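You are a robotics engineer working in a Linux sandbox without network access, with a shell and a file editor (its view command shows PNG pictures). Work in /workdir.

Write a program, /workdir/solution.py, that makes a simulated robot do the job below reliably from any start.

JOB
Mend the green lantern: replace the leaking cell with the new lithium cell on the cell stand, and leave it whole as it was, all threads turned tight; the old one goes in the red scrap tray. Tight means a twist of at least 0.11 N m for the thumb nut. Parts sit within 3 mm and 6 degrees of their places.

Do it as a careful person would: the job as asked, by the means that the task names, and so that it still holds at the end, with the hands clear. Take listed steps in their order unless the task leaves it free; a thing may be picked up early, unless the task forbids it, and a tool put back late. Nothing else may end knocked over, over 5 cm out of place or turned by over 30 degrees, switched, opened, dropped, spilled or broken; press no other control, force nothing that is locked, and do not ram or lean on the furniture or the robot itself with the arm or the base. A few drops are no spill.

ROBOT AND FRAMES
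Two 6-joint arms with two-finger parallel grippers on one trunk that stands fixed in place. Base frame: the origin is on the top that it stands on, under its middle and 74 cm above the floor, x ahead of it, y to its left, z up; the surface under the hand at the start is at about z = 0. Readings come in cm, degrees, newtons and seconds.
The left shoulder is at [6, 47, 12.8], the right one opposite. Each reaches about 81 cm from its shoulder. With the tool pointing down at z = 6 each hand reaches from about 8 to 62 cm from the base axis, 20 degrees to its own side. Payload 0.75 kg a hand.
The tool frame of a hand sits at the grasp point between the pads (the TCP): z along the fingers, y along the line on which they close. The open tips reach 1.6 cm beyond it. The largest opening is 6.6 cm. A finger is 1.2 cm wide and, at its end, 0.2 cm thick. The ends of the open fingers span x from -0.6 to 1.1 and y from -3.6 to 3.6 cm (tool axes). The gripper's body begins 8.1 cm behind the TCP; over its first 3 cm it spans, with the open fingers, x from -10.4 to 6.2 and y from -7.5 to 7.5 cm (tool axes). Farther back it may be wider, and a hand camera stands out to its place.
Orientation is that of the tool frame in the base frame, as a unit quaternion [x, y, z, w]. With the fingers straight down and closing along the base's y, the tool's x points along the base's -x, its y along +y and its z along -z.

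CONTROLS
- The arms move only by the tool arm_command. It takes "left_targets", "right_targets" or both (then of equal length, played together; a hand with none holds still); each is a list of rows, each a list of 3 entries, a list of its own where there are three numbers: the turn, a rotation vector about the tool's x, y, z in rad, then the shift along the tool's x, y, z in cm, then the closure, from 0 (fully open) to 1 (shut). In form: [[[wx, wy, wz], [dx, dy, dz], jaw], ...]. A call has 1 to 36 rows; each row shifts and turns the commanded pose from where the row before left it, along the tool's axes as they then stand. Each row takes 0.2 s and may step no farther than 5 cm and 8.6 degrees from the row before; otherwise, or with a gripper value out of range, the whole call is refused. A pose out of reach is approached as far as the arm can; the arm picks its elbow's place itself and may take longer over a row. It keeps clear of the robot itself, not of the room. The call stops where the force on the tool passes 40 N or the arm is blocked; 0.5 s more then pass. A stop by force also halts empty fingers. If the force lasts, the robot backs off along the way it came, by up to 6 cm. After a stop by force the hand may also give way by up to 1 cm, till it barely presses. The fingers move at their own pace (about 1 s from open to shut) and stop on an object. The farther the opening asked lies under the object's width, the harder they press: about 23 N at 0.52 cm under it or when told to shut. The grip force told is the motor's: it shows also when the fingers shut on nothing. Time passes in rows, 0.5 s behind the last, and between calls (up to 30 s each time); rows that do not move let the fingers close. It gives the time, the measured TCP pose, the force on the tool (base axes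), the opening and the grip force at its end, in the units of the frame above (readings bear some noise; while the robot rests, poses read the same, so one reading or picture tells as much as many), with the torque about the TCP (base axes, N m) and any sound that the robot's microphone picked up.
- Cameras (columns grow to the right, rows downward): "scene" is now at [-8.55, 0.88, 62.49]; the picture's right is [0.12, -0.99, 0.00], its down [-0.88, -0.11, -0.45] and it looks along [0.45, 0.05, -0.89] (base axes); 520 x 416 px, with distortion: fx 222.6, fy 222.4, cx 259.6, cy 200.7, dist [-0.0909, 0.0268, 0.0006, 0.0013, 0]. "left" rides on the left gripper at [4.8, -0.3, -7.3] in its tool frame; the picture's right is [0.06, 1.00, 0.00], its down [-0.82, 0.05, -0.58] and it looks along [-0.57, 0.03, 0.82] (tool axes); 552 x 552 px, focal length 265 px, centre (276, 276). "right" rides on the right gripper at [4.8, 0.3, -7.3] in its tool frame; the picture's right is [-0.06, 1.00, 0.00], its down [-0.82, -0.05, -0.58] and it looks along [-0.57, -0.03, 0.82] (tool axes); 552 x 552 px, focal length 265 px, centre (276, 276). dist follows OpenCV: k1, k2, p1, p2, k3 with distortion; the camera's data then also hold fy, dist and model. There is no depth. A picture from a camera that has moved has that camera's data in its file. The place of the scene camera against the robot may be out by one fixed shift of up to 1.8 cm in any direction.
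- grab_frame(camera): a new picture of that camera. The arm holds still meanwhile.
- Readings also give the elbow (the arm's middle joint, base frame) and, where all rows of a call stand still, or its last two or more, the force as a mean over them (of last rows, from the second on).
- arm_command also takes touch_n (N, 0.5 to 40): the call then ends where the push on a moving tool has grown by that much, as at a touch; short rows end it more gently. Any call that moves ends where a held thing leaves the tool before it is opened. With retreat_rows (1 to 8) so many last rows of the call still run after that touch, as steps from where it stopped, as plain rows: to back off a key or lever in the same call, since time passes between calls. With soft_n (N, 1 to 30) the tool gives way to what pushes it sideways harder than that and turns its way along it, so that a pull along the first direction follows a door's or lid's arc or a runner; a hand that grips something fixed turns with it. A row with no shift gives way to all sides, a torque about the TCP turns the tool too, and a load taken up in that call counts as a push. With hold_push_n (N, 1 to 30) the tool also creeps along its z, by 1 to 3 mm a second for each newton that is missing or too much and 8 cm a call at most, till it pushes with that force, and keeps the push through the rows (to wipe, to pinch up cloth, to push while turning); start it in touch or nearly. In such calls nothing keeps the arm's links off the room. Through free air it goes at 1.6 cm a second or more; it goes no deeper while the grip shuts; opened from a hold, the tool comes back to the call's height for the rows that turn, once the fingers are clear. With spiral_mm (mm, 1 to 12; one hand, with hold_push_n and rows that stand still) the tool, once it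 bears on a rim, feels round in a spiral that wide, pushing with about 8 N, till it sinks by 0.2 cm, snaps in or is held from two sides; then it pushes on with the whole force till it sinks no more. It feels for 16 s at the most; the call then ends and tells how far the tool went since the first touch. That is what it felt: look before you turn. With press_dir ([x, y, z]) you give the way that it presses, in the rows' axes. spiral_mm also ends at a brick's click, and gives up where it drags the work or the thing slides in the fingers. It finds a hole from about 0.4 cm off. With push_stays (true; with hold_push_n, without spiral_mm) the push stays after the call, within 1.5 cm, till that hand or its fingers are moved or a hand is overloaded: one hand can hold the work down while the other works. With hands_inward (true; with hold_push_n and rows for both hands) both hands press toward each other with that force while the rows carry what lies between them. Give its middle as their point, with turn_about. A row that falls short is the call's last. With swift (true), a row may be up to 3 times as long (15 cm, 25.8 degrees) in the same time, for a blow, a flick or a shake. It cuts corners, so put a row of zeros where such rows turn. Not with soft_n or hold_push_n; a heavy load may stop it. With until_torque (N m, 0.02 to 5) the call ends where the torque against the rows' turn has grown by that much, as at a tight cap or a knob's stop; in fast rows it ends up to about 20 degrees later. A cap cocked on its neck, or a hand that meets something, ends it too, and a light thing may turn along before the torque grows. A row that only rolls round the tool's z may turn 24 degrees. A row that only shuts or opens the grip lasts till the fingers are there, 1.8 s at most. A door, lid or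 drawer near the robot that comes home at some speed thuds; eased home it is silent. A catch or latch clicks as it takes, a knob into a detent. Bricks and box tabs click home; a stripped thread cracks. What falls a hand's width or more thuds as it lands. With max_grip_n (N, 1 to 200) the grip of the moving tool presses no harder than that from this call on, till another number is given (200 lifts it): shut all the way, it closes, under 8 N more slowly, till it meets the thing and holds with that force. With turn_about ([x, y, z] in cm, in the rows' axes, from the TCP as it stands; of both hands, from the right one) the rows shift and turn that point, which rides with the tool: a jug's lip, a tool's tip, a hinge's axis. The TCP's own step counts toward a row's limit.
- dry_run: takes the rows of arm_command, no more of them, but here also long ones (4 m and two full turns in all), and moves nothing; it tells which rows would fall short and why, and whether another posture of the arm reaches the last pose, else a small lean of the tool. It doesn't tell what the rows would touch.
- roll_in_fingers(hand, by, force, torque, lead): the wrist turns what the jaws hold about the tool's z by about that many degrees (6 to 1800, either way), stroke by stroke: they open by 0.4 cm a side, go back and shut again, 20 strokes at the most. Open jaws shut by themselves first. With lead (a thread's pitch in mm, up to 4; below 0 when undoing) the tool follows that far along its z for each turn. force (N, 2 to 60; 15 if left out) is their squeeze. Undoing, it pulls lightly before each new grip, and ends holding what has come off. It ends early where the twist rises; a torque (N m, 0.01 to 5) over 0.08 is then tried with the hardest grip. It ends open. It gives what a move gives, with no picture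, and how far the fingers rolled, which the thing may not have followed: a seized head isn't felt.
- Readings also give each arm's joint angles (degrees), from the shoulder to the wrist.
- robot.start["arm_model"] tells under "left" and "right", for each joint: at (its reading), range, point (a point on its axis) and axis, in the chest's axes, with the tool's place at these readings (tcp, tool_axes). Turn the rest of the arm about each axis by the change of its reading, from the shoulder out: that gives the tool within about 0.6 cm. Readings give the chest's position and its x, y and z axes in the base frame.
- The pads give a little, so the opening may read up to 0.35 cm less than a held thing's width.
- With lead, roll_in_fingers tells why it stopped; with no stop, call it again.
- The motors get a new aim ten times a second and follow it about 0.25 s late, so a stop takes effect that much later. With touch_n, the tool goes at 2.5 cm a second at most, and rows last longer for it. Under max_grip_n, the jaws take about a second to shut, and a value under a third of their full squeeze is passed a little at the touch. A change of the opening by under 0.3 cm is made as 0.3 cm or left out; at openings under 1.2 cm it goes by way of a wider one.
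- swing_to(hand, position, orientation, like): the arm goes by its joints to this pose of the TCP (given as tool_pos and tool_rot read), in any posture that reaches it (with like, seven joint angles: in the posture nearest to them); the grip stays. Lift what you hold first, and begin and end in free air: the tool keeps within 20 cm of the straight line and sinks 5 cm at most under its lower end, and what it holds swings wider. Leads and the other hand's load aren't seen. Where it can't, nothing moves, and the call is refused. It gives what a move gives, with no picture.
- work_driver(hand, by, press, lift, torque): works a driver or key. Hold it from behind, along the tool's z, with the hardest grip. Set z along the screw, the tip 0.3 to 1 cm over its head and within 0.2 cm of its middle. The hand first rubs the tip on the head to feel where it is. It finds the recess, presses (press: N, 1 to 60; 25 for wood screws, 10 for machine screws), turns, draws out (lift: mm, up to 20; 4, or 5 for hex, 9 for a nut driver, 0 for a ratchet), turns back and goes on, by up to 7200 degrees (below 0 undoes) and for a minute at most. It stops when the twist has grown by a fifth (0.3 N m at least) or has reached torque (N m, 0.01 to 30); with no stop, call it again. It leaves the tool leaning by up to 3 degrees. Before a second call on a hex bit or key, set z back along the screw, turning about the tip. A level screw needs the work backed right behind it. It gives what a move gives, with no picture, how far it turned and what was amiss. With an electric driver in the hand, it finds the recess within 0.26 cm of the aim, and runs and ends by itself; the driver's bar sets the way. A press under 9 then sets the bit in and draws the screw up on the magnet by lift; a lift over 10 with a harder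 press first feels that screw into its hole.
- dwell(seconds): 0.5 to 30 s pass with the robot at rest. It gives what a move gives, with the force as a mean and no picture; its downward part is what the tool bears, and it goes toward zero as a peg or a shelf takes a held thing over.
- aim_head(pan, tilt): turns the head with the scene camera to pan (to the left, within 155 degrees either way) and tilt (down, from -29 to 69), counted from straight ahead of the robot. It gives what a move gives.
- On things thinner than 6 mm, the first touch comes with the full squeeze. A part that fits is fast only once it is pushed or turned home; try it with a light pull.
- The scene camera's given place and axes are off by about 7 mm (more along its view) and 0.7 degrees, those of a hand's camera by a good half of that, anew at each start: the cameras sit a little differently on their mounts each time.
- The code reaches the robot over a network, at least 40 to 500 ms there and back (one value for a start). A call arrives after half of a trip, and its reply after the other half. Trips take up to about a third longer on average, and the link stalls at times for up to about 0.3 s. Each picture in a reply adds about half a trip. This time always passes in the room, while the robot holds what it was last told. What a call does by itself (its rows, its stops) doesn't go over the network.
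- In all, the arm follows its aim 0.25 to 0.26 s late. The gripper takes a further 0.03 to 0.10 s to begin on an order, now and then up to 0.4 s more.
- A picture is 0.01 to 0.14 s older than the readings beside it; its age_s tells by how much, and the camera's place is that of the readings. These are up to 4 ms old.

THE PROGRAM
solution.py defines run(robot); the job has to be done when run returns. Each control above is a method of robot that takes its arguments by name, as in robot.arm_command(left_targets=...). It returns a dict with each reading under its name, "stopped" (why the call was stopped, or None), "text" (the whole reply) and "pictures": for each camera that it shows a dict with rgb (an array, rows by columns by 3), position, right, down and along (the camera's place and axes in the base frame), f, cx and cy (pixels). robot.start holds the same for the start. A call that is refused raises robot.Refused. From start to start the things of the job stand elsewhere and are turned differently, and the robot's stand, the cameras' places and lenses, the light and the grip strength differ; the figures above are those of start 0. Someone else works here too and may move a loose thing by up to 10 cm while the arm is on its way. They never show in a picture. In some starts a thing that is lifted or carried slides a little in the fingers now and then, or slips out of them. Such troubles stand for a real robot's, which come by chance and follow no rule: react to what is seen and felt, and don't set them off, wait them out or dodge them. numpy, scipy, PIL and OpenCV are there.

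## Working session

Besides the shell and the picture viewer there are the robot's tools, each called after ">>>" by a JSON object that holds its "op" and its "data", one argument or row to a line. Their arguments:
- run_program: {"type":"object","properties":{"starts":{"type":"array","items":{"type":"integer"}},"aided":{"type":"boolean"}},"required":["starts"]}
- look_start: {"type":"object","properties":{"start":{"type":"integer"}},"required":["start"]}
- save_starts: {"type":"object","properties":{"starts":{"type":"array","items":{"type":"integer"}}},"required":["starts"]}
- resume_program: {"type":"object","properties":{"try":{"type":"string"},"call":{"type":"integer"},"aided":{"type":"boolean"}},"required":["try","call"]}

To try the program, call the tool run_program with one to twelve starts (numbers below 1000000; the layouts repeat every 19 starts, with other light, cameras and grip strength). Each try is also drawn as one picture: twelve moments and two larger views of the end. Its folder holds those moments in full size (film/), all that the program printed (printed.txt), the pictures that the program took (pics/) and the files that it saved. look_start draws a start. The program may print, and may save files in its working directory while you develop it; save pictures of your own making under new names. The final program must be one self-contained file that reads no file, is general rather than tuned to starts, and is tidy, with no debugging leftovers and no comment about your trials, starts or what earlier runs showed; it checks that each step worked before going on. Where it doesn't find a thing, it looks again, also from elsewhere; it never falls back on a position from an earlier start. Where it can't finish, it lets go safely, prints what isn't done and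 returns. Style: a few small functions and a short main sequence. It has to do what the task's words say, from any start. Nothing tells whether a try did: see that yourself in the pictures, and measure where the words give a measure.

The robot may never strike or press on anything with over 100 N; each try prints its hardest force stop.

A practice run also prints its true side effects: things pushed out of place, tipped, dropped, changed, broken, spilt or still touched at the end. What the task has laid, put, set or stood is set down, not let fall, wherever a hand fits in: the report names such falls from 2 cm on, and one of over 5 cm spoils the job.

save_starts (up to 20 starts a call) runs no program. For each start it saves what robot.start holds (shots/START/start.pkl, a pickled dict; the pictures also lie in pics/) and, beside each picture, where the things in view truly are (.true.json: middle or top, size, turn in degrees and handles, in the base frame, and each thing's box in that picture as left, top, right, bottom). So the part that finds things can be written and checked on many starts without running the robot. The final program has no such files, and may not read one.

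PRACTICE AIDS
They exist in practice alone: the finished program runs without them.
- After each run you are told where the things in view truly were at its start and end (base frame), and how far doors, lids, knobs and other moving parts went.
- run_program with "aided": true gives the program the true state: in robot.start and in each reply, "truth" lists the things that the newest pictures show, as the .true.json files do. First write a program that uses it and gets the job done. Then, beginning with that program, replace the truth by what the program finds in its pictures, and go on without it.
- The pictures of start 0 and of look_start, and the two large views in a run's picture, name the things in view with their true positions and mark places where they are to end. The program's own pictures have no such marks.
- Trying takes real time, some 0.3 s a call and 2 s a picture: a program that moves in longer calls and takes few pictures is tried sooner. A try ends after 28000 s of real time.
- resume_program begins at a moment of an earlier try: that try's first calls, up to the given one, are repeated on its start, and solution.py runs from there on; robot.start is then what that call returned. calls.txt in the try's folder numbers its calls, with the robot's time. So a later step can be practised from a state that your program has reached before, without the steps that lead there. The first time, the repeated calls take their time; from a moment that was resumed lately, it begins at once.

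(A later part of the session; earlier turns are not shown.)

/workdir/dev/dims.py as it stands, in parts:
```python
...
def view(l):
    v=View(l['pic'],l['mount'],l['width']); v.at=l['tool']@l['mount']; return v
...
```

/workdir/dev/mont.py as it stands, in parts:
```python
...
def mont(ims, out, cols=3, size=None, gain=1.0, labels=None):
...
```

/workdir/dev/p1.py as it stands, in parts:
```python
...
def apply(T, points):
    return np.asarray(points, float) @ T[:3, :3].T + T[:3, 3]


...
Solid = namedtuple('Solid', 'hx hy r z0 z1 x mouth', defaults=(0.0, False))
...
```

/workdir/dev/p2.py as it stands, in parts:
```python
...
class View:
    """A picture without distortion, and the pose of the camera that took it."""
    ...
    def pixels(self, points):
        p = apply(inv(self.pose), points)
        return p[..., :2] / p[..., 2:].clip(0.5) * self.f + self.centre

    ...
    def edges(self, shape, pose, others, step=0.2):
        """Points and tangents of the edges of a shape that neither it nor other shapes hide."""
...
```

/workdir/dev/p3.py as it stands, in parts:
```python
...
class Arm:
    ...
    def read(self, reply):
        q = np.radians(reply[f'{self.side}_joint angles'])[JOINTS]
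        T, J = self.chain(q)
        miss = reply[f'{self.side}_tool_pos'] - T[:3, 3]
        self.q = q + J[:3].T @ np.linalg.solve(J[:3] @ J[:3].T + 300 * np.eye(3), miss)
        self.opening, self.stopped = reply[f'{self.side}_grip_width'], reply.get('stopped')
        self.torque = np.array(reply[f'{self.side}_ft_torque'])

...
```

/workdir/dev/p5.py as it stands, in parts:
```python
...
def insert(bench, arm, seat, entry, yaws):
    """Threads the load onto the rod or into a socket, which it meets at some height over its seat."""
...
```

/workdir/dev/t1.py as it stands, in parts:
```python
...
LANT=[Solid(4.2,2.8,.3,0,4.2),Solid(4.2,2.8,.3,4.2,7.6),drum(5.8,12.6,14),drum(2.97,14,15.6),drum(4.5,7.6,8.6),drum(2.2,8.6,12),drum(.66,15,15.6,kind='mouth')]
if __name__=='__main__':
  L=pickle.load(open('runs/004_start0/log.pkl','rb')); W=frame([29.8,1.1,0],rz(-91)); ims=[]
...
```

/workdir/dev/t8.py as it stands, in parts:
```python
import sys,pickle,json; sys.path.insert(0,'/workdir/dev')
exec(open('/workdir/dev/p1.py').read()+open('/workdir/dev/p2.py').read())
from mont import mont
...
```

```bash
cd /workdir && cat dev/p5.py dev/hook.py dev/mk.sh dev/mont.py
```

```text
# ---------------------------------------------------------------- handling

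SIDES = (0, 25, -25, 50, -50, 80, -80, 120, -120, 160, -160)
PECKS = [(0, 0), (0, 0)] + [(0.16 * np.cos(a), 0.16 * np.sin(a)) for a in np.radians([0, 180, 60, 240, 120, 300])]


def gripping(thing, pose, yaw, pitch=0):
    return pointing(apply(pose, [0, 0, thing.grip]), yaw, pitch) @ frame(-PAD)


def least_pitch(arm, thing, places):
    """How far the hand has to lean outward to take a thing to some places, or None."""
    for pitch in (0, 15, 30, 45):
        if all(arm.reaches(up(gripping(thing, frame(p), arm.bearing(p), pitch), 7)) for p in places):
            return pitch
    return None


def socket_yaws(bench, x):
    """Headings at which the rod passes between the fingers, behind a cell."""
    return heading(bench.lantern.pose) + (180 if x > 0 else 0) + np.array([0, 12, -12])


def choose_grasp(bench, arm, thing, pitch, yaw):
    bearing = arm.bearing(thing.place)
    if yaw is not None:
        yaws = [yaw]
    elif thing is bench.stack:
        yaws = [bearing + wrap(heading(thing.pose) - bearing, 180)]
    elif thing.seat and thing.seat[0]:
        yaws = socket_yaws(bench, thing.seat[0])
    else:
        yaws = bearing + np.array(SIDES[:3] if pitch or thing.seat else SIDES)
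    tools = [gripping(thing, thing.pose, way, pitch) for way in yaws]
    tool = next(filter(arm.reaches, tools), None) if thing.seat else bench.roomiest(arm, thing, tools)
    if tool is None:
        raise Trouble(f'the {thing.name} is out of reach')
    return tool


def check_hold(bench, arm):
    """Measures how the load sits in the fingers, and gives the picture."""
    thing, view = arm.load, arm.look()
    shape, others = (COVER, GLOBE + HOOD) if thing is bench.stack else (bench.outline(thing), [])
    guess, grip = arm.pose @ thing.held, frame([0, 0, thing.grip])
    sigma = [0.3, 0.3, 0.3, 0.06, 0.06, 0.01 if thing.round else 0.03]
    fit = view.find(shifted(shape, -thing.grip), [guess @ grip], sigma, [(others, guess)], 30, 40)
    if fit.quality < GOOD_FIT - 0.1 or abs(arm.opening - thing.width) > 0.6:
        raise Trouble(f'the {thing.name} is not in the hand')
    thing.held = inv(arm.pose) @ fit.pose @ inv(grip)
    return view


def bring(arm, pose):
    """The tool pose that puts the load at a pose."""
    return pose @ inv(arm.load.held)


def load_height(arm):
    return (arm.pose @ arm.load.held)[2, 3]


def pick(bench, arm, thing, pitch=0, yaw=None):
    """Takes a thing and lifts it a little."""
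    arm.grip(WIDEST)
    bench.locate(arm, thing)
    headroom = up(np.eye(4), max(s.z1 for s in bench.outline(thing)) - thing.grip + 2)
    arm.travel(arm.within_reach(headroom @ choose_grasp(bench, arm, thing, pitch, yaw)))
    arm.grip(thing.width + 1.5)
    was = thing.pose
    if not bench.measure(arm.look(), thing) or apart(was, thing.pose) > 1:
        raise Trouble(f'the {thing.name} has moved')
    tool = choose_grasp(bench, arm, thing, pitch, yaw)
    arm.settle(arm.within_reach(headroom @ tool), 0.15)
    arm.settle(tool, 0.12, 3.0)
    arm.grip(0)
    if abs(arm.opening - thing.width) > 0.5:
        raise Trouble(f'the fingers have missed the {thing.name}')
    arm.load, thing.held, thing.seat = thing, inv(arm.pose) @ thing.pose, None
    arm.move(up(tool, 2), 2.0)
    check_hold(bench, arm)


def lower(arm, pose, beyond=0.4):
    """Lowers the load until it rests at a pose; tells whether it got there."""
    for press in (beyond, beyond + 0.6):
        arm.move(up(bring(arm, pose), -press), 1.5, free=False)
        if load_height(arm) < pose[2, 3] + 0.15:
            return True
    return False


def release(bench, arm):
    """Lets go of the load and draws the fingers up off it."""
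    thing, tool = arm.load, arm.pose
    at = tool @ thing.held
    bench.note(thing, upright(at[:3, 3], heading(at)))
    arm.move(tool, 2.0, free=False)
    arm.load = thing.held = None
    arm.grip(thing.width + 1.5)
    arm.move(arm.within_reach(up(tool, max(s.z1 for s in bench.outline(thing)) - thing.grip + 2.5)), 4.0)


def set_down(bench, arm, place):
    """Stands the load on the table or in the tray."""
    thing = arm.load
    yaws = arm.bearing(place) + np.array(SIDES[:5]) - heading(inv(thing.held))
    tool = bench.roomiest(arm, thing, [bring(arm, upright(place, yaw)) for yaw in yaws])
    if tool is None:
        raise Trouble(f'the place for the {thing.name} is out of reach')
    pose = tool @ thing.held
    arm.travel(up(tool, 2))
    check_hold(bench, arm)
    arm.settle(up(bring(arm, pose), 1), 0.2)
    lower(arm, pose)
    release(bench, arm)
    if not bench.measure(arm.look(), thing):
        raise Trouble(f'the {thing.name} does not stand where it was put')


def insert(bench, arm, seat, entry, yaws):
    """Threads the load onto the rod or into a socket, which it meets at some height over its seat."""
    thing = arm.load
    poses = [upright(apply(bench.lantern.pose, [seat[0], 0, seat[1]]), yaw) for yaw in yaws]
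    pose = next((p for p in poses if arm.reaches(bring(arm, p))), poses[0])
    arm.travel(up(bring(arm, pose), CLEAR_Z - seat[1]))
    fit = bench.fit(check_hold(bench, arm), bench.lantern, bench.lantern.pose)
    if fit.quality < GOOD_FIT - 0.15 or apart(fit.pose, bench.lantern.pose) > 0.5:
        raise Trouble('the lantern has moved')
    arm.settle(up(bring(arm, pose), entry + 1.2), 0.2)
    for shift in PECKS:
        check_hold(bench, arm)
        aim = frame([*shift, 0]) @ pose
        arm.settle(up(bring(arm, aim), entry + 0.6), 0.07)
        arm.move(up(bring(arm, aim), entry - 1.3), 1.5, free=False)
        if load_height(arm) < pose[2, 3] + entry - 0.35:
            return pose
        arm.move(up(bring(arm, aim), entry + 0.8), 3.0)
    raise Trouble(f'the {thing.name} does not go in')


def move_lantern(bench, goal):
    """Carries the whole lantern by its hood, just above the table."""
    arm, lantern = bench.arm, bench.lantern
    pitch = least_pitch(arm, lantern, [lantern.place, goal[:3, 3]])
    if pitch is None:
        raise Trouble('the lantern is out of reach')
    far = max(lantern.pose, goal, key=lambda pose: arm.span(pose[:3, 3]))
    pick(bench, arm, lantern, pitch, arm.bearing(far[:3, 3]) + wrap(heading(lantern.pose) - heading(far)))
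    arm.move(up(bring(arm, goal), 1.5), 4.0)
    check_hold(bench, arm)
    arm.settle(up(bring(arm, goal), 1), 0.3)
    lower(arm, goal)
    release(bench, arm)
    bench.locate(arm, lantern)


def stroke(bench, degrees, push, **stop):
    """Turns the nut, pressing the lantern onto the table so that it cannot turn along."""
    arm, nut = bench.arm, bench.nut
    tool = pointing(nut.place + [0, 0, nut.grip + PAD[2]], arm.bearing(nut.place) + 165 * np.sign(degrees))
    arm.travel(up(tool, 0.3 if apart(arm.pose, tool) < 0.6 else 3))
    arm.settle(tool, 0.15)
    arm.grip(0)
    if abs(arm.opening - nut.width) > 0.5:
        raise Trouble('the fingers have missed the thumb nut')
    start = arm.q[5]
    arm.roll(0, hold_push_n=push)
    arm.roll(degrees, hold_push_n=push, **stop)
    stopped, turned = bool(arm.stopped), np.degrees(abs(arm.q[5] - start))
    arm.grip(nut.width + 1.5)
    arm.move(up(arm.pose, 0.6), 3.0)
    arm.roll(-turned * np.sign(degrees))
    if not bench.measure(arm.look(), nut):
        bench.locate(arm, nut)
    return stopped


def nut_gap(bench):
    return bench.nut.seat[1] - NUT_SEAT


# ---------------------------------------------------------------- the steps

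def find_things(bench):
    """find the lantern, the new cell and the tray"""
    bench.survey()
    for thing in (bench.lantern, bench.new, bench.tray):
        pose = bench.spot(bench.overview, thing)
        bench.search(thing) if pose is None else bench.note(thing, pose)
    bench.arm = bench.nearest_arm(bench.lantern.place)
    rough = bench.lantern.place
    bench.calibrate(bench.arm, bench.lantern)
    if norm(bench.lantern.place - rough) < 4:
        bench.scene_shift += bench.lantern.place - rough
        for thing in (bench.new, bench.tray):
            bench.note(thing, frame(bench.lantern.place - rough) @ thing.pose)
    bench.home = bench.lantern.pose


def draw_lantern_near(bench):
    """bring the lantern within easy reach"""
    arm, lantern = bench.arm, bench.lantern
    bench.locate(arm, lantern)
    if arm.span(lantern.place) > WORK_SPAN or norm(lantern.place) < 14:
        move_lantern(bench, upright(bench.free_place(lantern, lantern.place, [(arm, WORK_SPAN - 1)]), heading(lantern.pose)))
        bench.calibrate(arm, lantern)


def shelf(bench, thing):
    arm, lantern = bench.arm, bench.lantern
    return bench.free_place(thing, lantern.place + 15 * unit(arm.pivots[0] - lantern.place), [(arm, WORK_SPAN)])


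def take_off_nut(bench):
    """take off the thumb nut"""
    arm, nut = bench.arm, bench.nut
    if not nut.seat:
        return bench.locate(arm, nut)
    place = shelf(bench, nut)
    bench.locate(arm, nut)
    arm.grip(nut.width + 1.5)
    for _ in range(14):
        gap = nut_gap(bench)
        stroke(bench, -330, 8 if gap < 0.1 else 6)
        if gap > THREAD - 0.07:
            break
    pick(bench, arm, nut)
    set_down(bench, arm, place)


def take_off_cover(bench):
    """lift off the cover with all that stands on it"""
    arm, stack = bench.arm, bench.stack
    if not stack.seat:
        return bench.locate(arm, stack)
    place = shelf(bench, stack)
    pick(bench, arm, stack)
    arm.move(up(arm.pose, CLEAR_Z - load_height(arm)), 3.0)
    set_down(bench, arm, place)


def tell_cells_apart(bench):
    """find the leaking cell"""
    arm, rust = bench.arm, {}
    arm.grip(WIDEST)
    bench.locate(arm, bench.lantern)
    for side in (90, -90):
        yaw = heading(bench.lantern.pose) + side
        tool = pointing(bench.lantern.place + [0, 0, 19], yaw)
        if arm.reaches(tool):
            arm.travel(tool)
            view = arm.look()
            if bench.measure(view, bench.lantern):
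                for x in (SOCKET_X, -SOCKET_X):
                    top = apply(bench.lantern.pose, [(x + a, b, CELL_SEAT + z) for _, a, b, z in ring('', 0.65, 6.47, 16)])
                    r, _, b = view.sample(view.tone, view.pixels(top)).T
                    rust[x] = np.median(r - b)
                break
    if not rust or np.ptp(list(rust.values())) < 0.15:
        raise Trouble('neither cell looks leaky')
    bench.old.seat, bench.kept.seat = (max(rust, key=rust.get), CELL_SEAT), (min(rust, key=rust.get), CELL_SEAT)
    bench.note(bench.lantern, bench.lantern.pose)


def ready(bench, arm):
    """Gets an arm to work with, the other out of its way."""
    for other in bench.arms:
        if other is not arm:
            other.stow()
    if not arm.sightings:
        bench.calibrate(arm, min(bench.lantern, bench.tray, key=lambda thing: arm.span(thing.place)))
    return arm


def tray_place(bench, arm):
    """The point of the tray's floor nearest to an arm that is still well inside."""
    inside = apply(inv(bench.tray.pose), arm.pivots[0]).clip([-3, -1, 0.4], [3, 1, 0.4])
    return apply(bench.tray.pose, inside)


def scrap_old_cell(bench):
    """put the leaking cell in the tray"""
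    arm, old, tray = bench.arm, bench.old, bench.tray
    if old.seat and least_pitch(arm, old, [tray.place]) != 0:
        helper = bench.nearest_arm(tray.place)
        place = bench.free_place(old, tray.place, [(arm, 52), (helper, 62)])
        pick(bench, arm, old)
        set_down(bench, arm, place)
    if not old.seat:
        arm = ready(bench, bench.nearest_arm(tray.place))
    bench.locate(arm, tray)
    pitch = least_pitch(arm, old, [old.place, tray_place(bench, arm)])
    pick(bench, arm, old, pitch)
    bench.locate(arm, tray)
    set_down(bench, arm, tray_place(bench, arm))


def fit_new_cell(bench):
    """put the new cell in the lantern"""
    arm, new = bench.arm, bench.new
    if least_pitch(arm, new, [new.place]) != 0:
        helper = ready(bench, bench.nearest_arm(new.place))
        place = bench.free_place(new, new.place, [(arm, 50), (helper, 62)])
        pick(bench, helper, new, least_pitch(helper, new, [new.place, place]))
        set_down(bench, helper, place)
    seat = (-bench.kept.seat[0], CELL_SEAT)
    bench.pinpoint(ready(bench, arm), [seat[0], 0, SOCKET_TOP])
    pick(bench, arm, new)
    pose = insert(bench, arm, seat, SOCKET_TOP - CELL_SEAT, socket_yaws(bench, seat[0]) - heading(inv(new.held)))
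    arm.settle(up(bring(arm, pose), 1.2), 0.3, 3.0)
    lower(arm, up(pose, 0.3), 0.0)
    release(bench, arm)
    new.seat = seat
    bench.locate(arm, new)


def fit_cover(bench):
    """put the cover back with all that stands on it"""
    arm, stack = bench.arm, bench.stack
    bench.pinpoint(arm, [0, 0, ROD_TOP])
    pick(bench, arm, stack)
    yaw = heading(bench.lantern.pose)
    pose = insert(bench, arm, (0, COVER_SEAT), 7.9, [yaw, yaw + 180])
    arm.move(up(bring(arm, pose), 1.5), 2.5, free=False)
    check_hold(bench, arm)
    arm.settle(up(bring(arm, pose), 1.2), 0.1)
    if not lower(arm, pose):
        raise Trouble('the cover does not go home')
    release(bench, arm)
    stack.seat = (0, COVER_SEAT)
    bench.locate(arm, stack)


def fit_nut(bench):
    """put the thumb nut on the rod"""
    arm, nut = bench.arm, bench.nut
    bench.pinpoint(arm, [0, 0, ROD_TOP])
    pick(bench, arm, nut)
    seat = (0, NUT_SEAT + THREAD)
    insert(bench, arm, seat, ROD_TOP - seat[1], [arm.bearing(bench.lantern.place) - heading(inv(nut.held))])
    release(bench, arm)
    nut.seat = seat
    bench.locate(arm, nut)


def tighten_nut(bench):
    """turn the thumb nut tight"""
    bench.locate(bench.arm, bench.nut)
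    bench.arm.grip(bench.nut.width + 1.5)
    for _ in range(10):
        if stroke(bench, 330, 6 if nut_gap(bench) > 0.15 else 12, until_torque=0.2, step=22 if nut_gap(bench) > 0.15 else 6):
            return
    raise Trouble('the thumb nut does not get tight')


def put_lantern_back(bench):
    """stand the lantern where it was"""
    lantern = bench.lantern
    if apart(lantern.pose, bench.home) > 2.5 or abs(wrap(heading(lantern.pose) - heading(bench.home))) > 15:
        move_lantern(bench, bench.home)


STEPS = [find_things, draw_lantern_near, take_off_nut, take_off_cover, tell_cells_apart, scrap_old_cell,
         fit_new_cell, fit_cover, fit_nut, tighten_nut, put_lantern_back]


# ======== development harness ========
import pickle, json, os, sys, time, traceback
np.set_printoptions(suppress=True, linewidth=220, precision=2)
class DEV: calls = 0; pics = []; truth = {}; reply = None; clock = 0
def say(*a): print(f'{DEV.calls:4d}', *[np.round(x, 2) if isinstance(x, (np.ndarray, float, np.floating)) else x for x in a], file=open('log.txt', 'a'))
class Proxy:
    def __init__(s, r): s.r = r; s.start = r.start; s.Refused = r.Refused
    def __getattr__(s, name):
        def call(**kw):
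            DEV.calls += 1; r = getattr(s.r, name)(**kw)
            if 'truth' in r and name == 'grab_frame': DEV.truth = r['truth']
            extra = [l for l in r['text'].split('\n') if l.strip() and not l.startswith(('left_', 'right_', 'clock', 'chest', 'head', 'left joints', 'right joints'))]
            if name != 'grab_frame':
                DEV.reply = r; DEV.clock = r.get('clock')
                if extra or r.get('stopped'): say('   !!', name, r.get('stopped'), *extra)
            else: DEV.pic = r['pictures'][kw['camera']]
            return r
        return call
NAMES = {'lantern': 'lantern base', 'cover': 'cell cover', 'new cell': 'lithium cell', 'sound cell': 'lithium cell', 'tray': 'scrap tray'}
def true_of(thing):
    c = [t for t in DEV.truth if t['name'] == NAMES.get(thing.name, thing.name) and 'centre' in t]
    if not c or thing.pose is None: return ''
    t = min(c, key=lambda t: norm(np.array(t['centre'][:2]) - thing.place[:2]))
    return f"true {t['centre'][:2]} z{t['foot_top_z'][0]} yaw {t['yaw']} tilt {t['tilt']}"
def wrap_(cls, name, after):
    g = globals(); f = getattr(cls, name) if cls else g[name]
    def w(*a, **k):
        out = f(*a, **k); after(out, *a, **k); return out
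    setattr(cls, name, w) if cls else g.__setitem__(name, w)
def _move(out, s, T, speed=12, free=True):
    A = s.pose; say(' ', s.side[0], 'move' if free else 'PUSH', T[:3, 3], 'err', A[:3, 3] - T[:3, 3], np.degrees(twist(inv(T) @ A)[3:]).round(1), 'F', DEV.reply[s.side + '_ft_force'], 'w', s.opening)
wrap_(Arm, 'move', _move)
wrap_(Arm, 'grip', lambda o, s, w: say(' ', s.side[0], 'grip', w, '->', s.opening, DEV.reply[s.side + '_grasp_force'], s.pose[:3, 3]))
wrap_(Arm, 'roll', lambda o, s, d, *a, **k: say(' ', s.side[0], 'roll', d, k, 'q7', np.degrees(s.q[5]), s.pose[:3, 3], 'F', DEV.reply[s.side + '_ft_force'], 'T', s.torque, s.opening))
def _look(v, s, mask=True):
    v.n = len(DEV.pics); DEV.pics.append(dict(rgb=cv2.imencode('.png', v.rgb)[1], f=v.f, pose=v.pose, tool=s.pose, opening=s.opening, side=s.side, call=DEV.calls, truth=DEV.truth, fits=[], clear=np.packbits(v.clear)))
wrap_(Arm, 'look', _look)
def _find(fit, v, shape, guesses, sigma, others=(), *a, **k):
    if hasattr(v, 'n'): DEV.pics[v.n]['fits'].append(dict(shape=[tuple(s) for s in shape], pose=fit.pose, quality=fit.quality, guesses=guesses, sigma=sigma, others=[([tuple(s) for s in sh], p) for sh, p in others]))
    say('    fit #%s' % getattr(v, 'n', ''), 'n%d' % len(shape), 'wide' if len(guesses) > 1 or sigma[0] > 1 else '', 'q', fit.quality, fit.pose[:3, 3], 'd', fit.pose[:3, 3] - guesses[0][:3, 3], 'yaw', heading(fit.pose), 'lean', lean(fit.pose))
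wrap_(View, 'find', _find)
wrap_(View, 'spot', lambda o, *a: say('    spot', o[0], float(o[1])))
wrap_(Bench, 'measure', lambda o, s, v, t: say('  measure', t.name, o, t.place, heading(t.pose), t.seat and np.array(t.seat), true_of(t)))
wrap_(Bench, 'pinpoint', lambda o, s, a, p: say('  pinpoint', s.lantern.place, heading(s.lantern.pose), true_of(s.lantern)))
wrap_(Bench, 'calibrate', lambda o, s, a, t: say('  calibrated', a.side, np.degrees(a.errors[:12]), t.place, heading(t.pose), true_of(t)))
wrap_(Bench, 'free_place', lambda o, s, t, *a: say('  free place', t.name, o))
wrap_(None, 'check_hold', lambda o, b, a: say('  hold', a.load.name, apply(a.load.held, [0, 0, a.load.grip]), 'axis', np.degrees(a.load.held[:2, 2]), true_of(a.load), 'z', load_height(a)))
_Trouble_init = Trouble.__init__
def _ti(s, *a): _Trouble_init(s, *a); say('TROUBLE', *a)
Trouble.__init__ = _ti
def dump(b, k):
    ix = lambda t: None if t is None else b.things.index(t)
    arms = [{**{n: v for n, v in vars(a).items() if n != 'robot'}, 'load': ix(a.load)} for a in b.arms]
    things = [{n: v for n, v in vars(t).items() if n not in ('shape', 'marks')} for t in b.things]
    rest = {n: v for n, v in vars(b).items() if isinstance(v, (np.ndarray, float, int, bool))}
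    pickle.dump(dict(arms=arms, things=things, rest=rest, arm=b.arms.index(b.arm) if b.arm else None, calls=DEV.calls), open(f'state{k}.pkl', 'wb'))
def restore(b, path):
    st = pickle.load(open(path, 'rb')); DEV.calls = st['calls']
    for a, d in zip(b.arms, st['arms']): vars(a).update(d); a.load = None if d['load'] is None else b.things[d['load']]
    for t, d in zip(b.things, st['things']): vars(t).update({n: v for n, v in d.items() if n not in ('grip', 'width')})
    vars(b).update(st['rest']); b.arm = b.arms[st['arm']]
def _step(k, f):
    def w(b):
        dump(b, k) if not os.path.exists(f'state{k}.pkl') else None
        say(f'=== step {k} {f.__name__} clock {DEV.clock}'); return f(b)
    w.__doc__, w.__name__ = f.__doc__, f.__name__
    return w
STEPS[:] = [_step(k, f) for k, f in enumerate(STEPS)]
if RESUME:
    STEPS[:] = STEPS[RESUME[1]:]
    wrap_(Bench, '__init__', lambda o, b, r: restore(b, f'/workdir/runs/{RESUME[0]}/state{RESUME[1]}.pkl'))
_run = globals().get('run')
def run(robot):
    t0 = time.process_time()
    try:
        if _run: _run(Proxy(robot))
        else:
            b = Bench(Proxy(robot))
            for f in STEPS: f(b)
    except Exception:
        say('CRASH', traceback.format_exc()); print(traceback.format_exc()[-300:])
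    finally:
        say('END cpu', time.process_time() - t0, 'pics', len(DEV.pics)); pickle.dump(DEV.pics, open('pics.pkl', 'wb'))
#!/bin/bash
# usage: mk.sh [run step] [extra.py]; builds the development solution
cd /workdir
R=None; [ -n "$2" ] && R="('$1', $2)"
{ cat dev/p1.py dev/p2.py dev/p3.py dev/p4.py dev/p5.py; [ -n "$3" ] && cat $3; echo "RESUME = $R"; cat dev/hook.py; } > solution.py
python3 -m py_compile solution.py
[ -n "$2" ] && python3 -c "import pickle; print('resume at call', pickle.load(open('runs/$1/state$2.pkl','rb'))['calls'])"
true
import sys, pickle, numpy as np, cv2
def mont(ims, out, cols=3, size=None, gain=1.0, labels=None):
    ims=[np.clip(i.astype(float)*gain,0,255).astype(np.uint8) for i in ims]
    if size: ims=[cv2.resize(i,(size,int(size*i.shape[0]/i.shape[1])),interpolation=cv2.INTER_CUBIC if size>i.shape[1] else cv2.INTER_AREA) for i in ims]
    h=max(i.shape[0] for i in ims); w=max(i.shape[1] for i in ims)
    cols=min(cols,len(ims)); rows=-(-len(ims)//cols)
    W=np.zeros((rows*h,cols*w,3),np.uint8)
    for k,i in enumerate(ims):
        i=np.ascontiguousarray(i)
        if labels: cv2.putText(i,str(labels[k]),(4,14),0,0.45,(255,255,0),1)
        W[k//cols*h:k//cols*h+i.shape[0],k%cols*w:k%cols*w+i.shape[1]]=i
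    cv2.imwrite(out,W[:,:,::-1])
```

```bash
cd /workdir && ls runs/018_start5 runs/018_start5/* | head -50; grep -n "=== step\|TROUBLE\|!!" runs/018_start5/log.txt; tail -75 runs/018_start5/log.txt | cut -c1-220
```

```text
runs/018_start5/calls.txt
runs/018_start5/film.png
runs/018_start5/log.txt
runs/018_start5/pics.pkl
runs/018_start5/printed.txt
runs/018_start5/solution.py
runs/018_start5/state0.pkl
runs/018_start5/state1.pkl
runs/018_start5/state2.pkl
runs/018_start5/state3.pkl
runs/018_start5/state4.pkl
runs/018_start5/state5.pkl

runs/018_start5:
calls.txt
film
film.png
log.txt
pics
pics.pkl
printed.txt
solution.py
state0.pkl
state1.pkl
state2.pkl
state3.pkl
state4.pkl
state5.pkl

runs/018_start5/film:
00_0s.png
01_24s.png
02_51s.png
03_75s.png
04_105s.png
05_134s.png
06_179s.png
07_224s.png
08_283s.png
09_341s.png
10_427s.png
11_510s.png

runs/018_start5/pics:
000_left.json
000_left.png
000_right.json
000_right.png
000_scene.json
000_scene.png
1:   0 === step 0 find_things clock 0
31:  36 === step 1 draw_lantern_near clock 70.2
35:  39 === step 2 take_off_nut clock 76.6
196: 168 === step 3 take_off_cover clock 328.9
236: 204 === step 4 tell_cells_apart clock 405.5
246: 213 === step 5 scrap_old_cell clock 424.2
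303: 256 TROUBLE the leaking cell does not stand where it was put
309:    say(f'=== step {k} {f.__name__} clock {DEV.clock}'); return f(b)
 213     fit #31 n5  q 0.81 [26.87 -6.12 -0.11] d [-0.01  0.06  0.  ] yaw 97.54 lean 0.18
 213   measure lantern True [26.9  -6.15 -0.11] 97.54 None true [27.0, -6.2] z0.0 yaw -83.0 tilt 0
 213 === step 5 scrap_old_cell clock 424.2
 214   r move [26.93 -5.82 19.5 ] err [0.02 0.1  0.32] [ 0.3  0.2 -0. ] F [1.9, 1.4, 1.4] w 6.58
 215   r move [ 32.79 -30.53  19.5 ] err [2.56 0.43 0.58] [-0.3 -0.4  0.1] F [0.9, 0.6, 0.0] w 6.58
 217     fit #32 n2  q 0.24 [ 33.44 -29.22  -0.03] d [ 0.66  1.3  -0.03] yaw 0.15 lean 0.03
 217     spot [ 32.36 -30.04   0.  ] 0.88
 217     fit #32 n2 wide q 0.58 [ 32.51 -30.18  -0.25] d [-0.27  0.34 -0.25] yaw 90.12 lean 0.13
 217     fit #32 n2 wide q 0.47 [ 32.25 -30.18  -0.21] d [-0.11 -0.14 -0.21] yaw 90.22 lean 0.11
 217   measure tray True [ 32.51 -30.18  -0.25] 90.12 None true [32.5, -30.0] z0.0 yaw -90.0 tilt 0
 218   r grip 6.6 -> 6.58 0.1 [ 35.31 -30.07  20.12]
 219   r move [27.18 -8.25 19.5 ] err [-0.29  0.21  0.11] [ 0.1 -0.2  0. ] F [-0.2, -0.7, -1.3] w 6.58
 221     fit #33 n5  q 0.73 [26.86 -6.16 -0.13] d [-0.04 -0.01 -0.02] yaw 97.46 lean 0.05
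 221   measure lantern True [26.87 -6.17 -0.13] 97.46 None true [27.0, -6.2] z0.0 yaw -83.0 tilt 0
 221     fit #33 n1  q 0.85 [27.09 -8.28  0.36] d [-0.06 -0.01 -0.  ] yaw 97.46 lean 0.01
 221   measure leaking cell True [27.09 -8.28  0.36] 97.46 [-2.12  0.5 ] true [27.3, -8.2] z0.5 yaw -83.0 tilt 0
 222   r move [27.05 -8.04 19.5 ] err [-0.33  0.16  0.11] [ 0.3 -0.1 -0.3] F [0.3, 2.3, 0.1] w 6.58
 223   r move [27.05 -8.04  9.73] err [-0.15  0.1  -0.25] [-0.1  0.1 -0. ] F [-0.3, -1.1, -1.6] w 6.58
 224   r grip 3.3 -> 3.28 0.0 [26.95 -7.94  9.51]
 226     fit #34 n5  q 0.75 [26.85 -6.15 -0.12] d [-0.01  0.02  0.01] yaw 97.54 lean 0.08
 226   measure lantern True [26.85 -6.17 -0.12] 97.54 None true [27.0, -6.2] z0.0 yaw -83.0 tilt 0
 226     fit #34 n1  q 0.72 [27.13 -8.39  0.46] d [ 0.   -0.12  0.09] yaw 97.54 lean 0.03
 226   measure leaking cell True [27.13 -8.4   0.46] 97.54 [-2.12  0.5 ] true [27.3, -8.2] z0.5 yaw -83.0 tilt 0
 227   r move [27.1  -8.15  9.83] err [-0.08  0.06  0.06] [ 0.1 -0.  -0. ] F [0.0, -0.9, -0.4] w 3.28
 228   r move [27.1  -8.15  7.36] err [0.16 0.24 0.42] [ 0.4 -0.6  0.1] F [-0.2, -0.9, 3.3] w 3.28
 229   r move [27.1  -8.15  7.36] err [-0.07 -0.24 -0.4 ] [-0.3  0.5  0.1] F [-1.2, -1.9, -1.2] w 3.28
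 230   r move [27.1  -8.15  7.36] err [0.14 0.19 0.14] [ 0.2 -0.2  0.1] F [0.6, 1.3, 0.6] w 3.28
 231   r move [27.1  -8.15  7.36] err [ 0.04  0.02 -0.01] [ 0.2 -0.2  0.1] F [0.6, 0.4, -0.6] w 3.28
 232   r grip 0 -> 1.64 33.2 [27.07 -8.22  7.39]
 233   r move [27.1  -8.15  9.36] err [-0.01 -0.02 -0.04] [-0.1 -0.1 -0.2] F [0.2, 0.4, -0.6] w 1.64
 235     fit #35 n1  q 0.77 [27.12 -8.23  8.37] d [-0.02  0.11 -0.03] yaw 97.65 lean 7.48
 235   hold leaking cell [ 0.07 -0.03  0.96] axis [6.99 2.46] true [27.3, -8.2] z2.4 yaw -82.0 tilt 1 z 2.42
 236   r move [27.08 -8.16 23.41] err [-0.11 -0.11 -0.11] [-0.4  0.3 -0. ] F [-1.0, -3.4, -3.3] w 1.64
 237   r move [ 32.51 -30.18  23.41] err [2.07 0.35 0.56] [-0.4 -0.4  0. ] F [0.2, -0.5, 0.1] w 1.64
 239     fit #36 n2  q 0.52 [ 32.15 -30.19  -0.29] d [-0.36 -0.01 -0.04] yaw 90.17 lean 0.02
 239     spot [ 32.29 -29.94   0.  ] 0.88
 239     fit #36 n2 wide q 0.61 [ 32.46 -29.98  -1.03] d [-0.05  0.2  -0.78] yaw 90.19 lean 0.11
 239     fit #36 n2 wide q 0.53 [ 32.26 -30.2   -0.44] d [-0.03 -0.26 -0.44] yaw 90.42 lean 0.1
 239   measure tray True [ 32.46 -29.98  -1.03] 90.19 None true [32.5, -30.0] z0.0 yaw -90.0 tilt 0
 240   r move [ 31.64 -32.91  23.41] err [1.72 0.19 0.69] [ 0.2 -0.4 -0.3] F [-1.3, 0.7, -1.3] w 1.64
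 241   r move [ 31.64 -32.91   8.31] err [1.74 0.39 0.25] [ 0.3 -0.4  0.4] F [-0.9, -1.0, -1.6] w 1.64
 243     fit #37 n1  q 0.67 [ 32.88 -32.65   7.06] d [-0.34 -0.09 -0.59] yaw 28.62 lean 0.59
 243   hold leaking cell [0.34 0.04 1.59] axis [6.48 1.57] true [33.2, -32.5] z1.7 yaw -151.0 tilt 7 z 1.06
 244   r move [ 31.96 -32.81   7.91] err [1.57 0.5  0.56] [-0.  -1.5  0.4] F [-0.7, 0.4, -1.5] w 1.64
 245   r move [ 31.96 -32.81   7.91] err [1.24 0.49 0.62] [-0.  -1.9  0.1] F [1.1, -0.5, -1.4] w 1.64
 246   r move [ 31.96 -32.81   7.91] err [0.74 0.21 0.46] [ 0.2 -0.8  0. ] F [-2.5, -0.8, -0.8] w 1.64
 247   r move [ 31.96 -32.81   7.91] err [0.47 0.17 0.36] [ 0.1 -0.7  0. ] F [-2.8, -0.6, -1.2] w 1.64
 248   r move [ 31.96 -32.81   7.91] err [0.28 0.08 0.11] [-0.1 -0.6 -0. ] F [-0.8, 0.0, -0.6] w 1.64
 249   r move [ 31.96 -32.81   7.91] err [0.12 0.02 0.14] [ 0.1 -0.1 -0.1] F [-3.7, -1.8, -1.3] w 1.64
 250   r PUSH [ 31.96 -32.81   6.51] err [0.54 0.19 0.58] [ 0.2 -1.  -0.4] F [2.7, 2.0, 12.1] w 1.64
 251   r PUSH [ 31.96 -32.81   5.91] err [0.79 0.34 1.03] [ 0.2 -2.1  0. ] F [2.0, 0.7, 15.1] w 1.64
 252   r PUSH [ 32.75 -32.47   6.94] err [0.02 0.   0.02] [0.  0.  0.1] F [-0.9, -0.9, -0.9] w 1.64
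 253   r grip 3.3 -> 3.34 0.0 [ 32.79 -32.45   6.99]
 254   r move [ 32.75 -32.47   9.91] err [0.31 0.18 0.28] [-0.2 -0.7 -0.2] F [-0.7, 0.3, -0.6] w 3.34
 256     fit #38 n1  q 0.26 [ 33.29 -32.18  -0.53] d [0.79 0.36 0.08] yaw 28.96 lean 0.06
 256     spot [ 28.62 -28.62   0.  ] 0.88
 256     fit #38 n1 wide q 0.49 [ 33.33 -31.04  -0.84] d [ 0.83  1.5  -0.23] yaw 28.96 lean 0.01
 256     fit #38 n1 wide q 0.29 [ 28.12 -26.46   0.03] d [-0.51  2.17  0.03] yaw 28.96 lean 0.05
 256   measure leaking cell False [ 32.51 -32.54  -0.61] 28.96 None true [33.1, -30.4] z0.1 yaw 106.0 tilt 90
 256 TROUBLE the leaking cell does not stand where it was put
 256 CRASH Traceback (most recent call last):
  File "solution.py", line 1229, in run
    for f in STEPS: f(b)
                    ~^^^
  File "solution.py", line 1215, in w
    say(f'=== step {k} {f.__name__} clock {DEV.clock}'); return f(b)
                                                                ~^^^
  File "solution.py", line 1078, in scrap_old_cell
    set_down(bench, arm, tray_place(bench, arm))
    ~~~~~~~~^^^^^^^^^^^^^^^^^^^^^^^^^^^^^^^^^^^^
  File "solution.py", line 900, in set_down
    raise Trouble(f'the {thing.name} does not stand where it was put')
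<run_path>.Trouble: the leaking cell does not stand where it was put

 256 END cpu 24.04 pics 39
```

```bash
cd /workdir && sed -n 35,100p runs/018_start5/log.txt | cut -c1-190; python3 -c "
import pickle, numpy as np
for k in range(1,6):
    st=pickle.load(open(f'runs/018_start5/state{k}.pkl','rb')); a=st['arms'][1]; print(k, np.degrees(a['bias']).round(2), np.degrees(a['play']).round(2))
"
```

```text
  39 === step 2 take_off_nut clock 76.6
  40   l move [32.   47.02 25.  ] err [-0.06 -0.    0.03] [-0.2 -0.2  0. ] F [-0.3, -0.2, -1.3] w 6.6
  41   r move [ 31.98 -46.98  25.  ] err [ 0.    0.13 -0.1 ] [-0.7 -0.4 -0.3] F [-1.9, 0.1, -1.7] w 6.6
  43   free place thumb nut [ 19.5 -20.    0. ]
  44   r move [26.11 -6.72 19.5 ] err [ 0.12 -0.07 -0.02] [0.2 0.2 0.2] F [0.1, -0.1, 0.2] w 6.6
  46     fit #11 n12  q 0.79 [26.11 -6.65  0.04] d [ 0.    0.07 -0.02] yaw 84.76 lean 0.37
  46   measure lantern True [26.12 -6.73  0.04] 84.76 None true [26.3, -6.7] z0.0 yaw -95.0 tilt 0
  46     fit #11 n2  q 0.9 [26.12 -6.75 14.08] d [-0.01 -0.02  0.04] yaw 84.76 lean 0.05
  46   measure thumb nut True [26.12 -6.75 14.08] 84.76 [ 0.   14.04] true [26.3, -6.7] z14.0 yaw -95.0 tilt 0
  47   r grip 4.5 -> 4.5 0.0 [26.26 -6.77 19.49]
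  49   r move [26.12 -6.75 19.5 ] err [0.02 0.05 0.1 ] [-0.2  0.1 -0.1] F [-1.6, -2.7, -1.9] w 4.5
  50   r move [26.12 -6.75 16.53] err [-0.02  0.11 -0.03] [-0.  0.  0.] F [-0.6, 0.8, -0.1] w 4.5
  51   r move [26.12 -6.75 16.23] err [0.04 0.08 0.14] [-0.2  0.1 -0. ] F [1.5, 3.6, 1.4] w 4.5
  52   r grip 0 -> 2.86 32.9 [26.15 -6.67 16.36]
  53   r roll 0 {'hold_push_n': 8} q7 164.7 [26.16 -6.66 16.35] F [0.1, 2.0, 7.6] T [-0.23  0.03 -0.02] 2.86
  54   r roll -330 {'hold_push_n': 8} q7 -164.3 [26.2  -6.67 16.41] F [0.5, 1.8, 10.3] T [-0.15  0.15 -0.03] 2.84
  55   r grip 4.5 -> 4.54 0.1 [26.2  -6.68 16.41]
  56   r move [26.2  -6.68 17.01] err [ 0.   -0.14 -0.23] [-0.2  0.1 -0.9] F [0.8, 0.4, 0.1] w 4.54
  57   r roll 329.0 {} q7 162.7 [26.14 -6.87 16.82] F [0.3, 0.6, -0.4] T [-0.12  0.05 -0.01] 4.54
  59     fit #12 n12  q 0.72 [26.08 -6.63  0.05] d [-0.04  0.1   0.01] yaw 85.72 lean 0.17
  59   measure lantern True [26.11 -6.66  0.05] 85.72 None true [26.3, -6.7] z0.0 yaw -94.0 tilt 0
  59     fit #12 n2  q 0.84 [26.15 -6.67 14.15] d [ 0.05 -0.    0.06] yaw 85.72 lean 0.09
  59   measure thumb nut True [26.15 -6.67 14.15] 85.72 [ 0.  14.1] true [26.3, -6.7] z14.1 yaw -124.0 tilt 0
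  60   r move [26.15 -6.67 16.6 ] err [-0.02 -0.14  0.07] [-0.2  0.1 -1.1] F [-1.2, -2.4, -2.6] w 4.54
  61   r move [26.15 -6.67 16.3 ] err [-0.01 -0.09 -0.  ] [-0.   0.  -0.7] F [-1.2, -1.4, -0.8] w 4.54
  62   r grip 0 -> 2.66 32.9 [26.14 -6.75 16.31]
  63   r roll 0 {'hold_push_n': 6} q7 163.9 [26.2  -6.7  16.28] F [2.0, 2.7, 8.7] T [-0.18  0.41  0.02] 2.66
  64   r roll -330 {'hold_push_n': 6} q7 -165.7 [26.22 -6.65 16.36] F [0.4, 0.7, 9.9] T [ 0.1   0.18 -0.03] 2.66
  65   r grip 4.5 -> 4.48 0.1 [26.21 -6.66 16.37]
  66   r move [26.21 -6.66 16.97] err [-0.08 -0.17 -0.2 ] [-0.  -0.2 -0.1] F [-1.3, -1.4, -1.8] w 4.48
  67   r roll 329.6 {} q7 163.0 [26.11 -6.83 16.82] F [1.0, -0.6, -0.6] T [ 0.02  0.01 -0.02] 4.48
  69     fit #13 n12  q 0.66 [26.2  -6.57  0.04] d [ 0.1   0.09 -0.01] yaw 86.85 lean 0.11
  69   measure lantern True [26.2  -6.6   0.04] 86.85 None true [26.4, -6.6] z0.0 yaw -93.0 tilt 0
  69     fit #13 n2  q 0.82 [26.26 -6.6  14.25] d [ 0.06 -0.01  0.11] yaw 86.85 lean 0.07
  69   measure thumb nut True [26.26 -6.6  14.25] 86.85 [ 0.   14.21] true [26.4, -6.6] z14.2 yaw -154.0 tilt 0
  70   r move [26.26 -6.6  16.7 ] err [-0.15 -0.11  0.14] [-0.1  0.1 -0.5] F [0.1, -1.3, -1.1] w 4.48
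  71   r move [26.26 -6.6  16.4 ] err [-0.11 -0.1  -0.09] [ 0.  -0.3 -0.1] F [-0.4, 0.3, -1.2] w 4.48
  72   r move [26.26 -6.6  16.4 ] err [0.05 0.14 0.05] [-0.2  0.4  0. ] F [0.2, 2.2, 0.0] w 4.48
  73   r grip 0 -> 2.83 33.5 [26.31 -6.48 16.45]
  74   r roll 0 {'hold_push_n': 6} q7 164.7 [26.31 -6.48 16.44] F [1.9, 4.5, 7.5] T [-0.17  0.04  0.01] 2.83
  75   r roll -330 {'hold_push_n': 6} q7 -164.5 [26.41 -6.41 16.57] F [1.7, 1.9, 4.6] T [ 0.01 -0.01 -0.02] 2.76
  76   r grip 4.5 -> 4.46 0.1 [26.4  -6.41 16.58]
  77   r move [26.4  -6.41 17.18] err [-0.06 -0.14  0.08] [-0.1 -0.5 -0.8] F [1.1, 3.2, 1.6] w 4.46
  78   r roll 329.2 {} q7 162.9 [26.31 -6.61 17.12] F [-0.2, 0.7, -0.4] T [ 0.01  0.   -0.03] 4.46
  80     fit #14 n12  q 0.62 [26.6  -6.45  0.07] d [0.4  0.15 0.04] yaw 92.69 lean 0.63
  80     spot [26.67 -6.17  0.  ] 0.83
  80     fit #14 n12 wide q 0.63 [26.6  -6.45  0.08] d [0.4  0.15 0.04] yaw 92.7 lean 0.63
  80     fit #14 n12 wide q 0.62 [26.6  -6.45  0.08] d [-0.06 -0.28  0.08] yaw 92.72 lean 0.62
  80   measure lantern True [26.59 -6.3   0.08] 92.7 None true [26.7, -6.4] z0.0 yaw -88.0 tilt 0
  80     fit #14 n2  q 0.81 [26.57 -6.41 14.31] d [-0.02 -0.11  0.03] yaw 92.7 lean 0.1
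  80   measure thumb nut True [26.57 -6.42 14.31] 92.7 [ 0.   14.24] true [26.7, -6.4] z14.3 yaw 168.0 tilt 0
  81   r move [26.57 -6.42 16.76] err [-0.13 -0.16  0.09] [ 0.1 -0.1 -0.8] F [0.0, 0.1, -1.0] w 4.46
  82   r move [26.57 -6.42 16.46] err [-0.11 -0.3  -0.3 ] [ 0.1 -0.9 -0.4] F [-2.2, -2.9, -3.5] w 4.46
  83   r move [26.57 -6.42 16.46] err [-0.04  0.08  0.13] [ 0.   0.2 -0.3] F [1.9, 3.3, 1.7] w 4.46
  84   r grip 0 -> 2.88 33.1 [26.55 -6.39 16.58]
  85   r roll 0 {'hold_push_n': 6} q7 164.3 [26.56 -6.38 16.57] F [1.1, 2.8, 6.1] T [-0.19  0.23  0.  ] 2.88
  86   r roll -330 {'hold_push_n': 6} q7 -164.9 [26.69 -6.32 16.64] F [1.6, 2.1, 11.1] T [-0.11  0.22 -0.01] 2.88
  87   r grip 4.5 -> 4.48 0.0 [26.68 -6.32 16.65]
  88   r move [26.68 -6.32 17.25] err [-0.04 -0.12 -0.12] [-0.1 -0.1 -0.9] F [0.9, 2.7, 0.3] w 4.48
  89   r roll 329.2 {} q7 162.6 [26.59 -6.47 17.14] F [-0.6, -1.4, -1.0] T [ 0.1  -0.02 -0.02] 4.48
  91     fit #15 n12  q 0.66 [26.68 -6.33  0.05] d [ 0.09 -0.03 -0.03] yaw 93.93 lean 0.5
  91   measure lantern True [26.69 -6.22  0.05] 93.93 None true [26.8, -6.3] z0.0 yaw -86.0 tilt 0
  91     fit #15 n2  q 0.84 [26.68 -6.32 14.38] d [-0.01 -0.1   0.09] yaw 93.93 lean 0.12
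  91   measure thumb nut True [26.68 -6.32 14.38] 93.93 [ 0.   14.33] true [26.8, -6.3] z14.4 yaw 138.0 tilt 0
  92   r move [26.68 -6.32 16.83] err [-0.12 -0.11  0.07] [-0.3 -0.  -0.9] F [-0.7, -1.2, -0.2] w 4.48
  93   r move [26.68 -6.32 16.53] err [-0.18 -0.17 -0.4 ] [ 0.1 -0.7 -0.4] F [0.4, -1.0, -0.9] w 4.48
1 [-0.26  0.31 -0.1   0.46 -0.09 -0.17] [0.08 0.32 0.35 0.04 0.08 0.2 ]
2 [-0.23  0.25 -0.05  0.43 -0.1  -0.14] [0.08 0.3  0.36 0.04 0.08 0.2 ]
3 [ 1.12  2.41 -2.83  0.36  0.12  5.53] [0.24 0.39 0.64 0.15 0.36 0.3 ]
4 [-0.29  3.36 -4.47  0.46  0.69  4.41] [0.23 0.34 0.46 0.16 0.31 0.23]
5 [-0.67  2.77 -4.    0.46  0.95  3.99] [0.24 0.35 0.54 0.12 0.32 0.19]
```

```bash
cd /workdir && cat > dev/view.py <<'EOF'
"""usage: view.py run out.png n [n ...] [--crop half] [--nofit] [--size S] [--cols C]"""
import sys, pickle, numpy as np, cv2
exec(open('/workdir/dev/p1.py').read()); exec(open('/workdir/dev/p2.py').read())
sys.path.insert(0, '/workdir/dev')
from mont import mont
def load(run): return pickle.load(open(f'/workdir/runs/{run}/pics.pkl', 'rb'))
def mkview(p):
    rgb = cv2.imdecode(p['rgb'], 1)
    v = View(dict(rgb=rgb, f=p['f'], cx=p.get('cx', 276), cy=p.get('cy', 276)), p['pose'])
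    v.clear = np.unpackbits(p['clear'])[:v.clear.size].reshape(v.clear.shape)
    return v
def draw(p, crop=None, fits=True, S=3, which=None, gain=1.3):
    v = mkview(p); im = cv2.resize(np.clip(v.rgb * gain, 0, 255).astype(np.uint8), None, fx=S, fy=S, interpolation=cv2.INTER_CUBIC); c = np.array([276, 276])
    cols = [(255, 255, 0), (255, 0, 255), (0, 255, 255), (255, 128, 0)]
    for k, f in enumerate(p['fits'] if which is None else [p['fits'][which]]):
        sh = [Solid(*s) for s in f['shape']]; ot = [([Solid(*s) for s in a], b) for a, b in f['others']]
        pts, _ = v.edges(sh, f['pose'], ot); px = v.pixels(apply(f['pose'], pts))
        if len(px): c = np.clip(px, 0, 552).mean(0)
        if fits:
            for q in px: cv2.circle(im, tuple(np.round((q + 0.5) * S - 0.5).astype(int)), 1, cols[k % 4], -1)
    if crop:
        x, y = np.clip(c, crop, 552 - crop).astype(int); im = im[(y - crop) * S:(y + crop) * S, (x - crop) * S:(x + crop) * S]
    return np.ascontiguousarray(im[::-1, ::-1])
if __name__ == '__main__':
    import argparse
    ap = argparse.ArgumentParser(); ap.add_argument('run'); ap.add_argument('out'); ap.add_argument('n', type=int, nargs='+')
    ap.add_argument('--crop', type=int); ap.add_argument('--nofit', action='store_true'); ap.add_argument('--size', type=int, default=500); ap.add_argument('--cols', type=int, default=3); ap.add_argument('--which', type=int); ap.add_argument('--gain', type=float, default=1.3)
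    a = ap.parse_args(); P = load(a.run)
    mont([draw(P[n], a.crop, not a.nofit, which=a.which, gain=a.gain) for n in a.n], a.out, a.cols, a.size, labels=[f"#{n} " + ' '.join('%.2f' % f['quality'] for f in P[n]['fits']) for n in a.n])
EOF
python3 dev/view.py 018_start5 /tmp/v.png 32 34 35 36 37 38 --crop 150 --size 500
```

```text
(no output)
```

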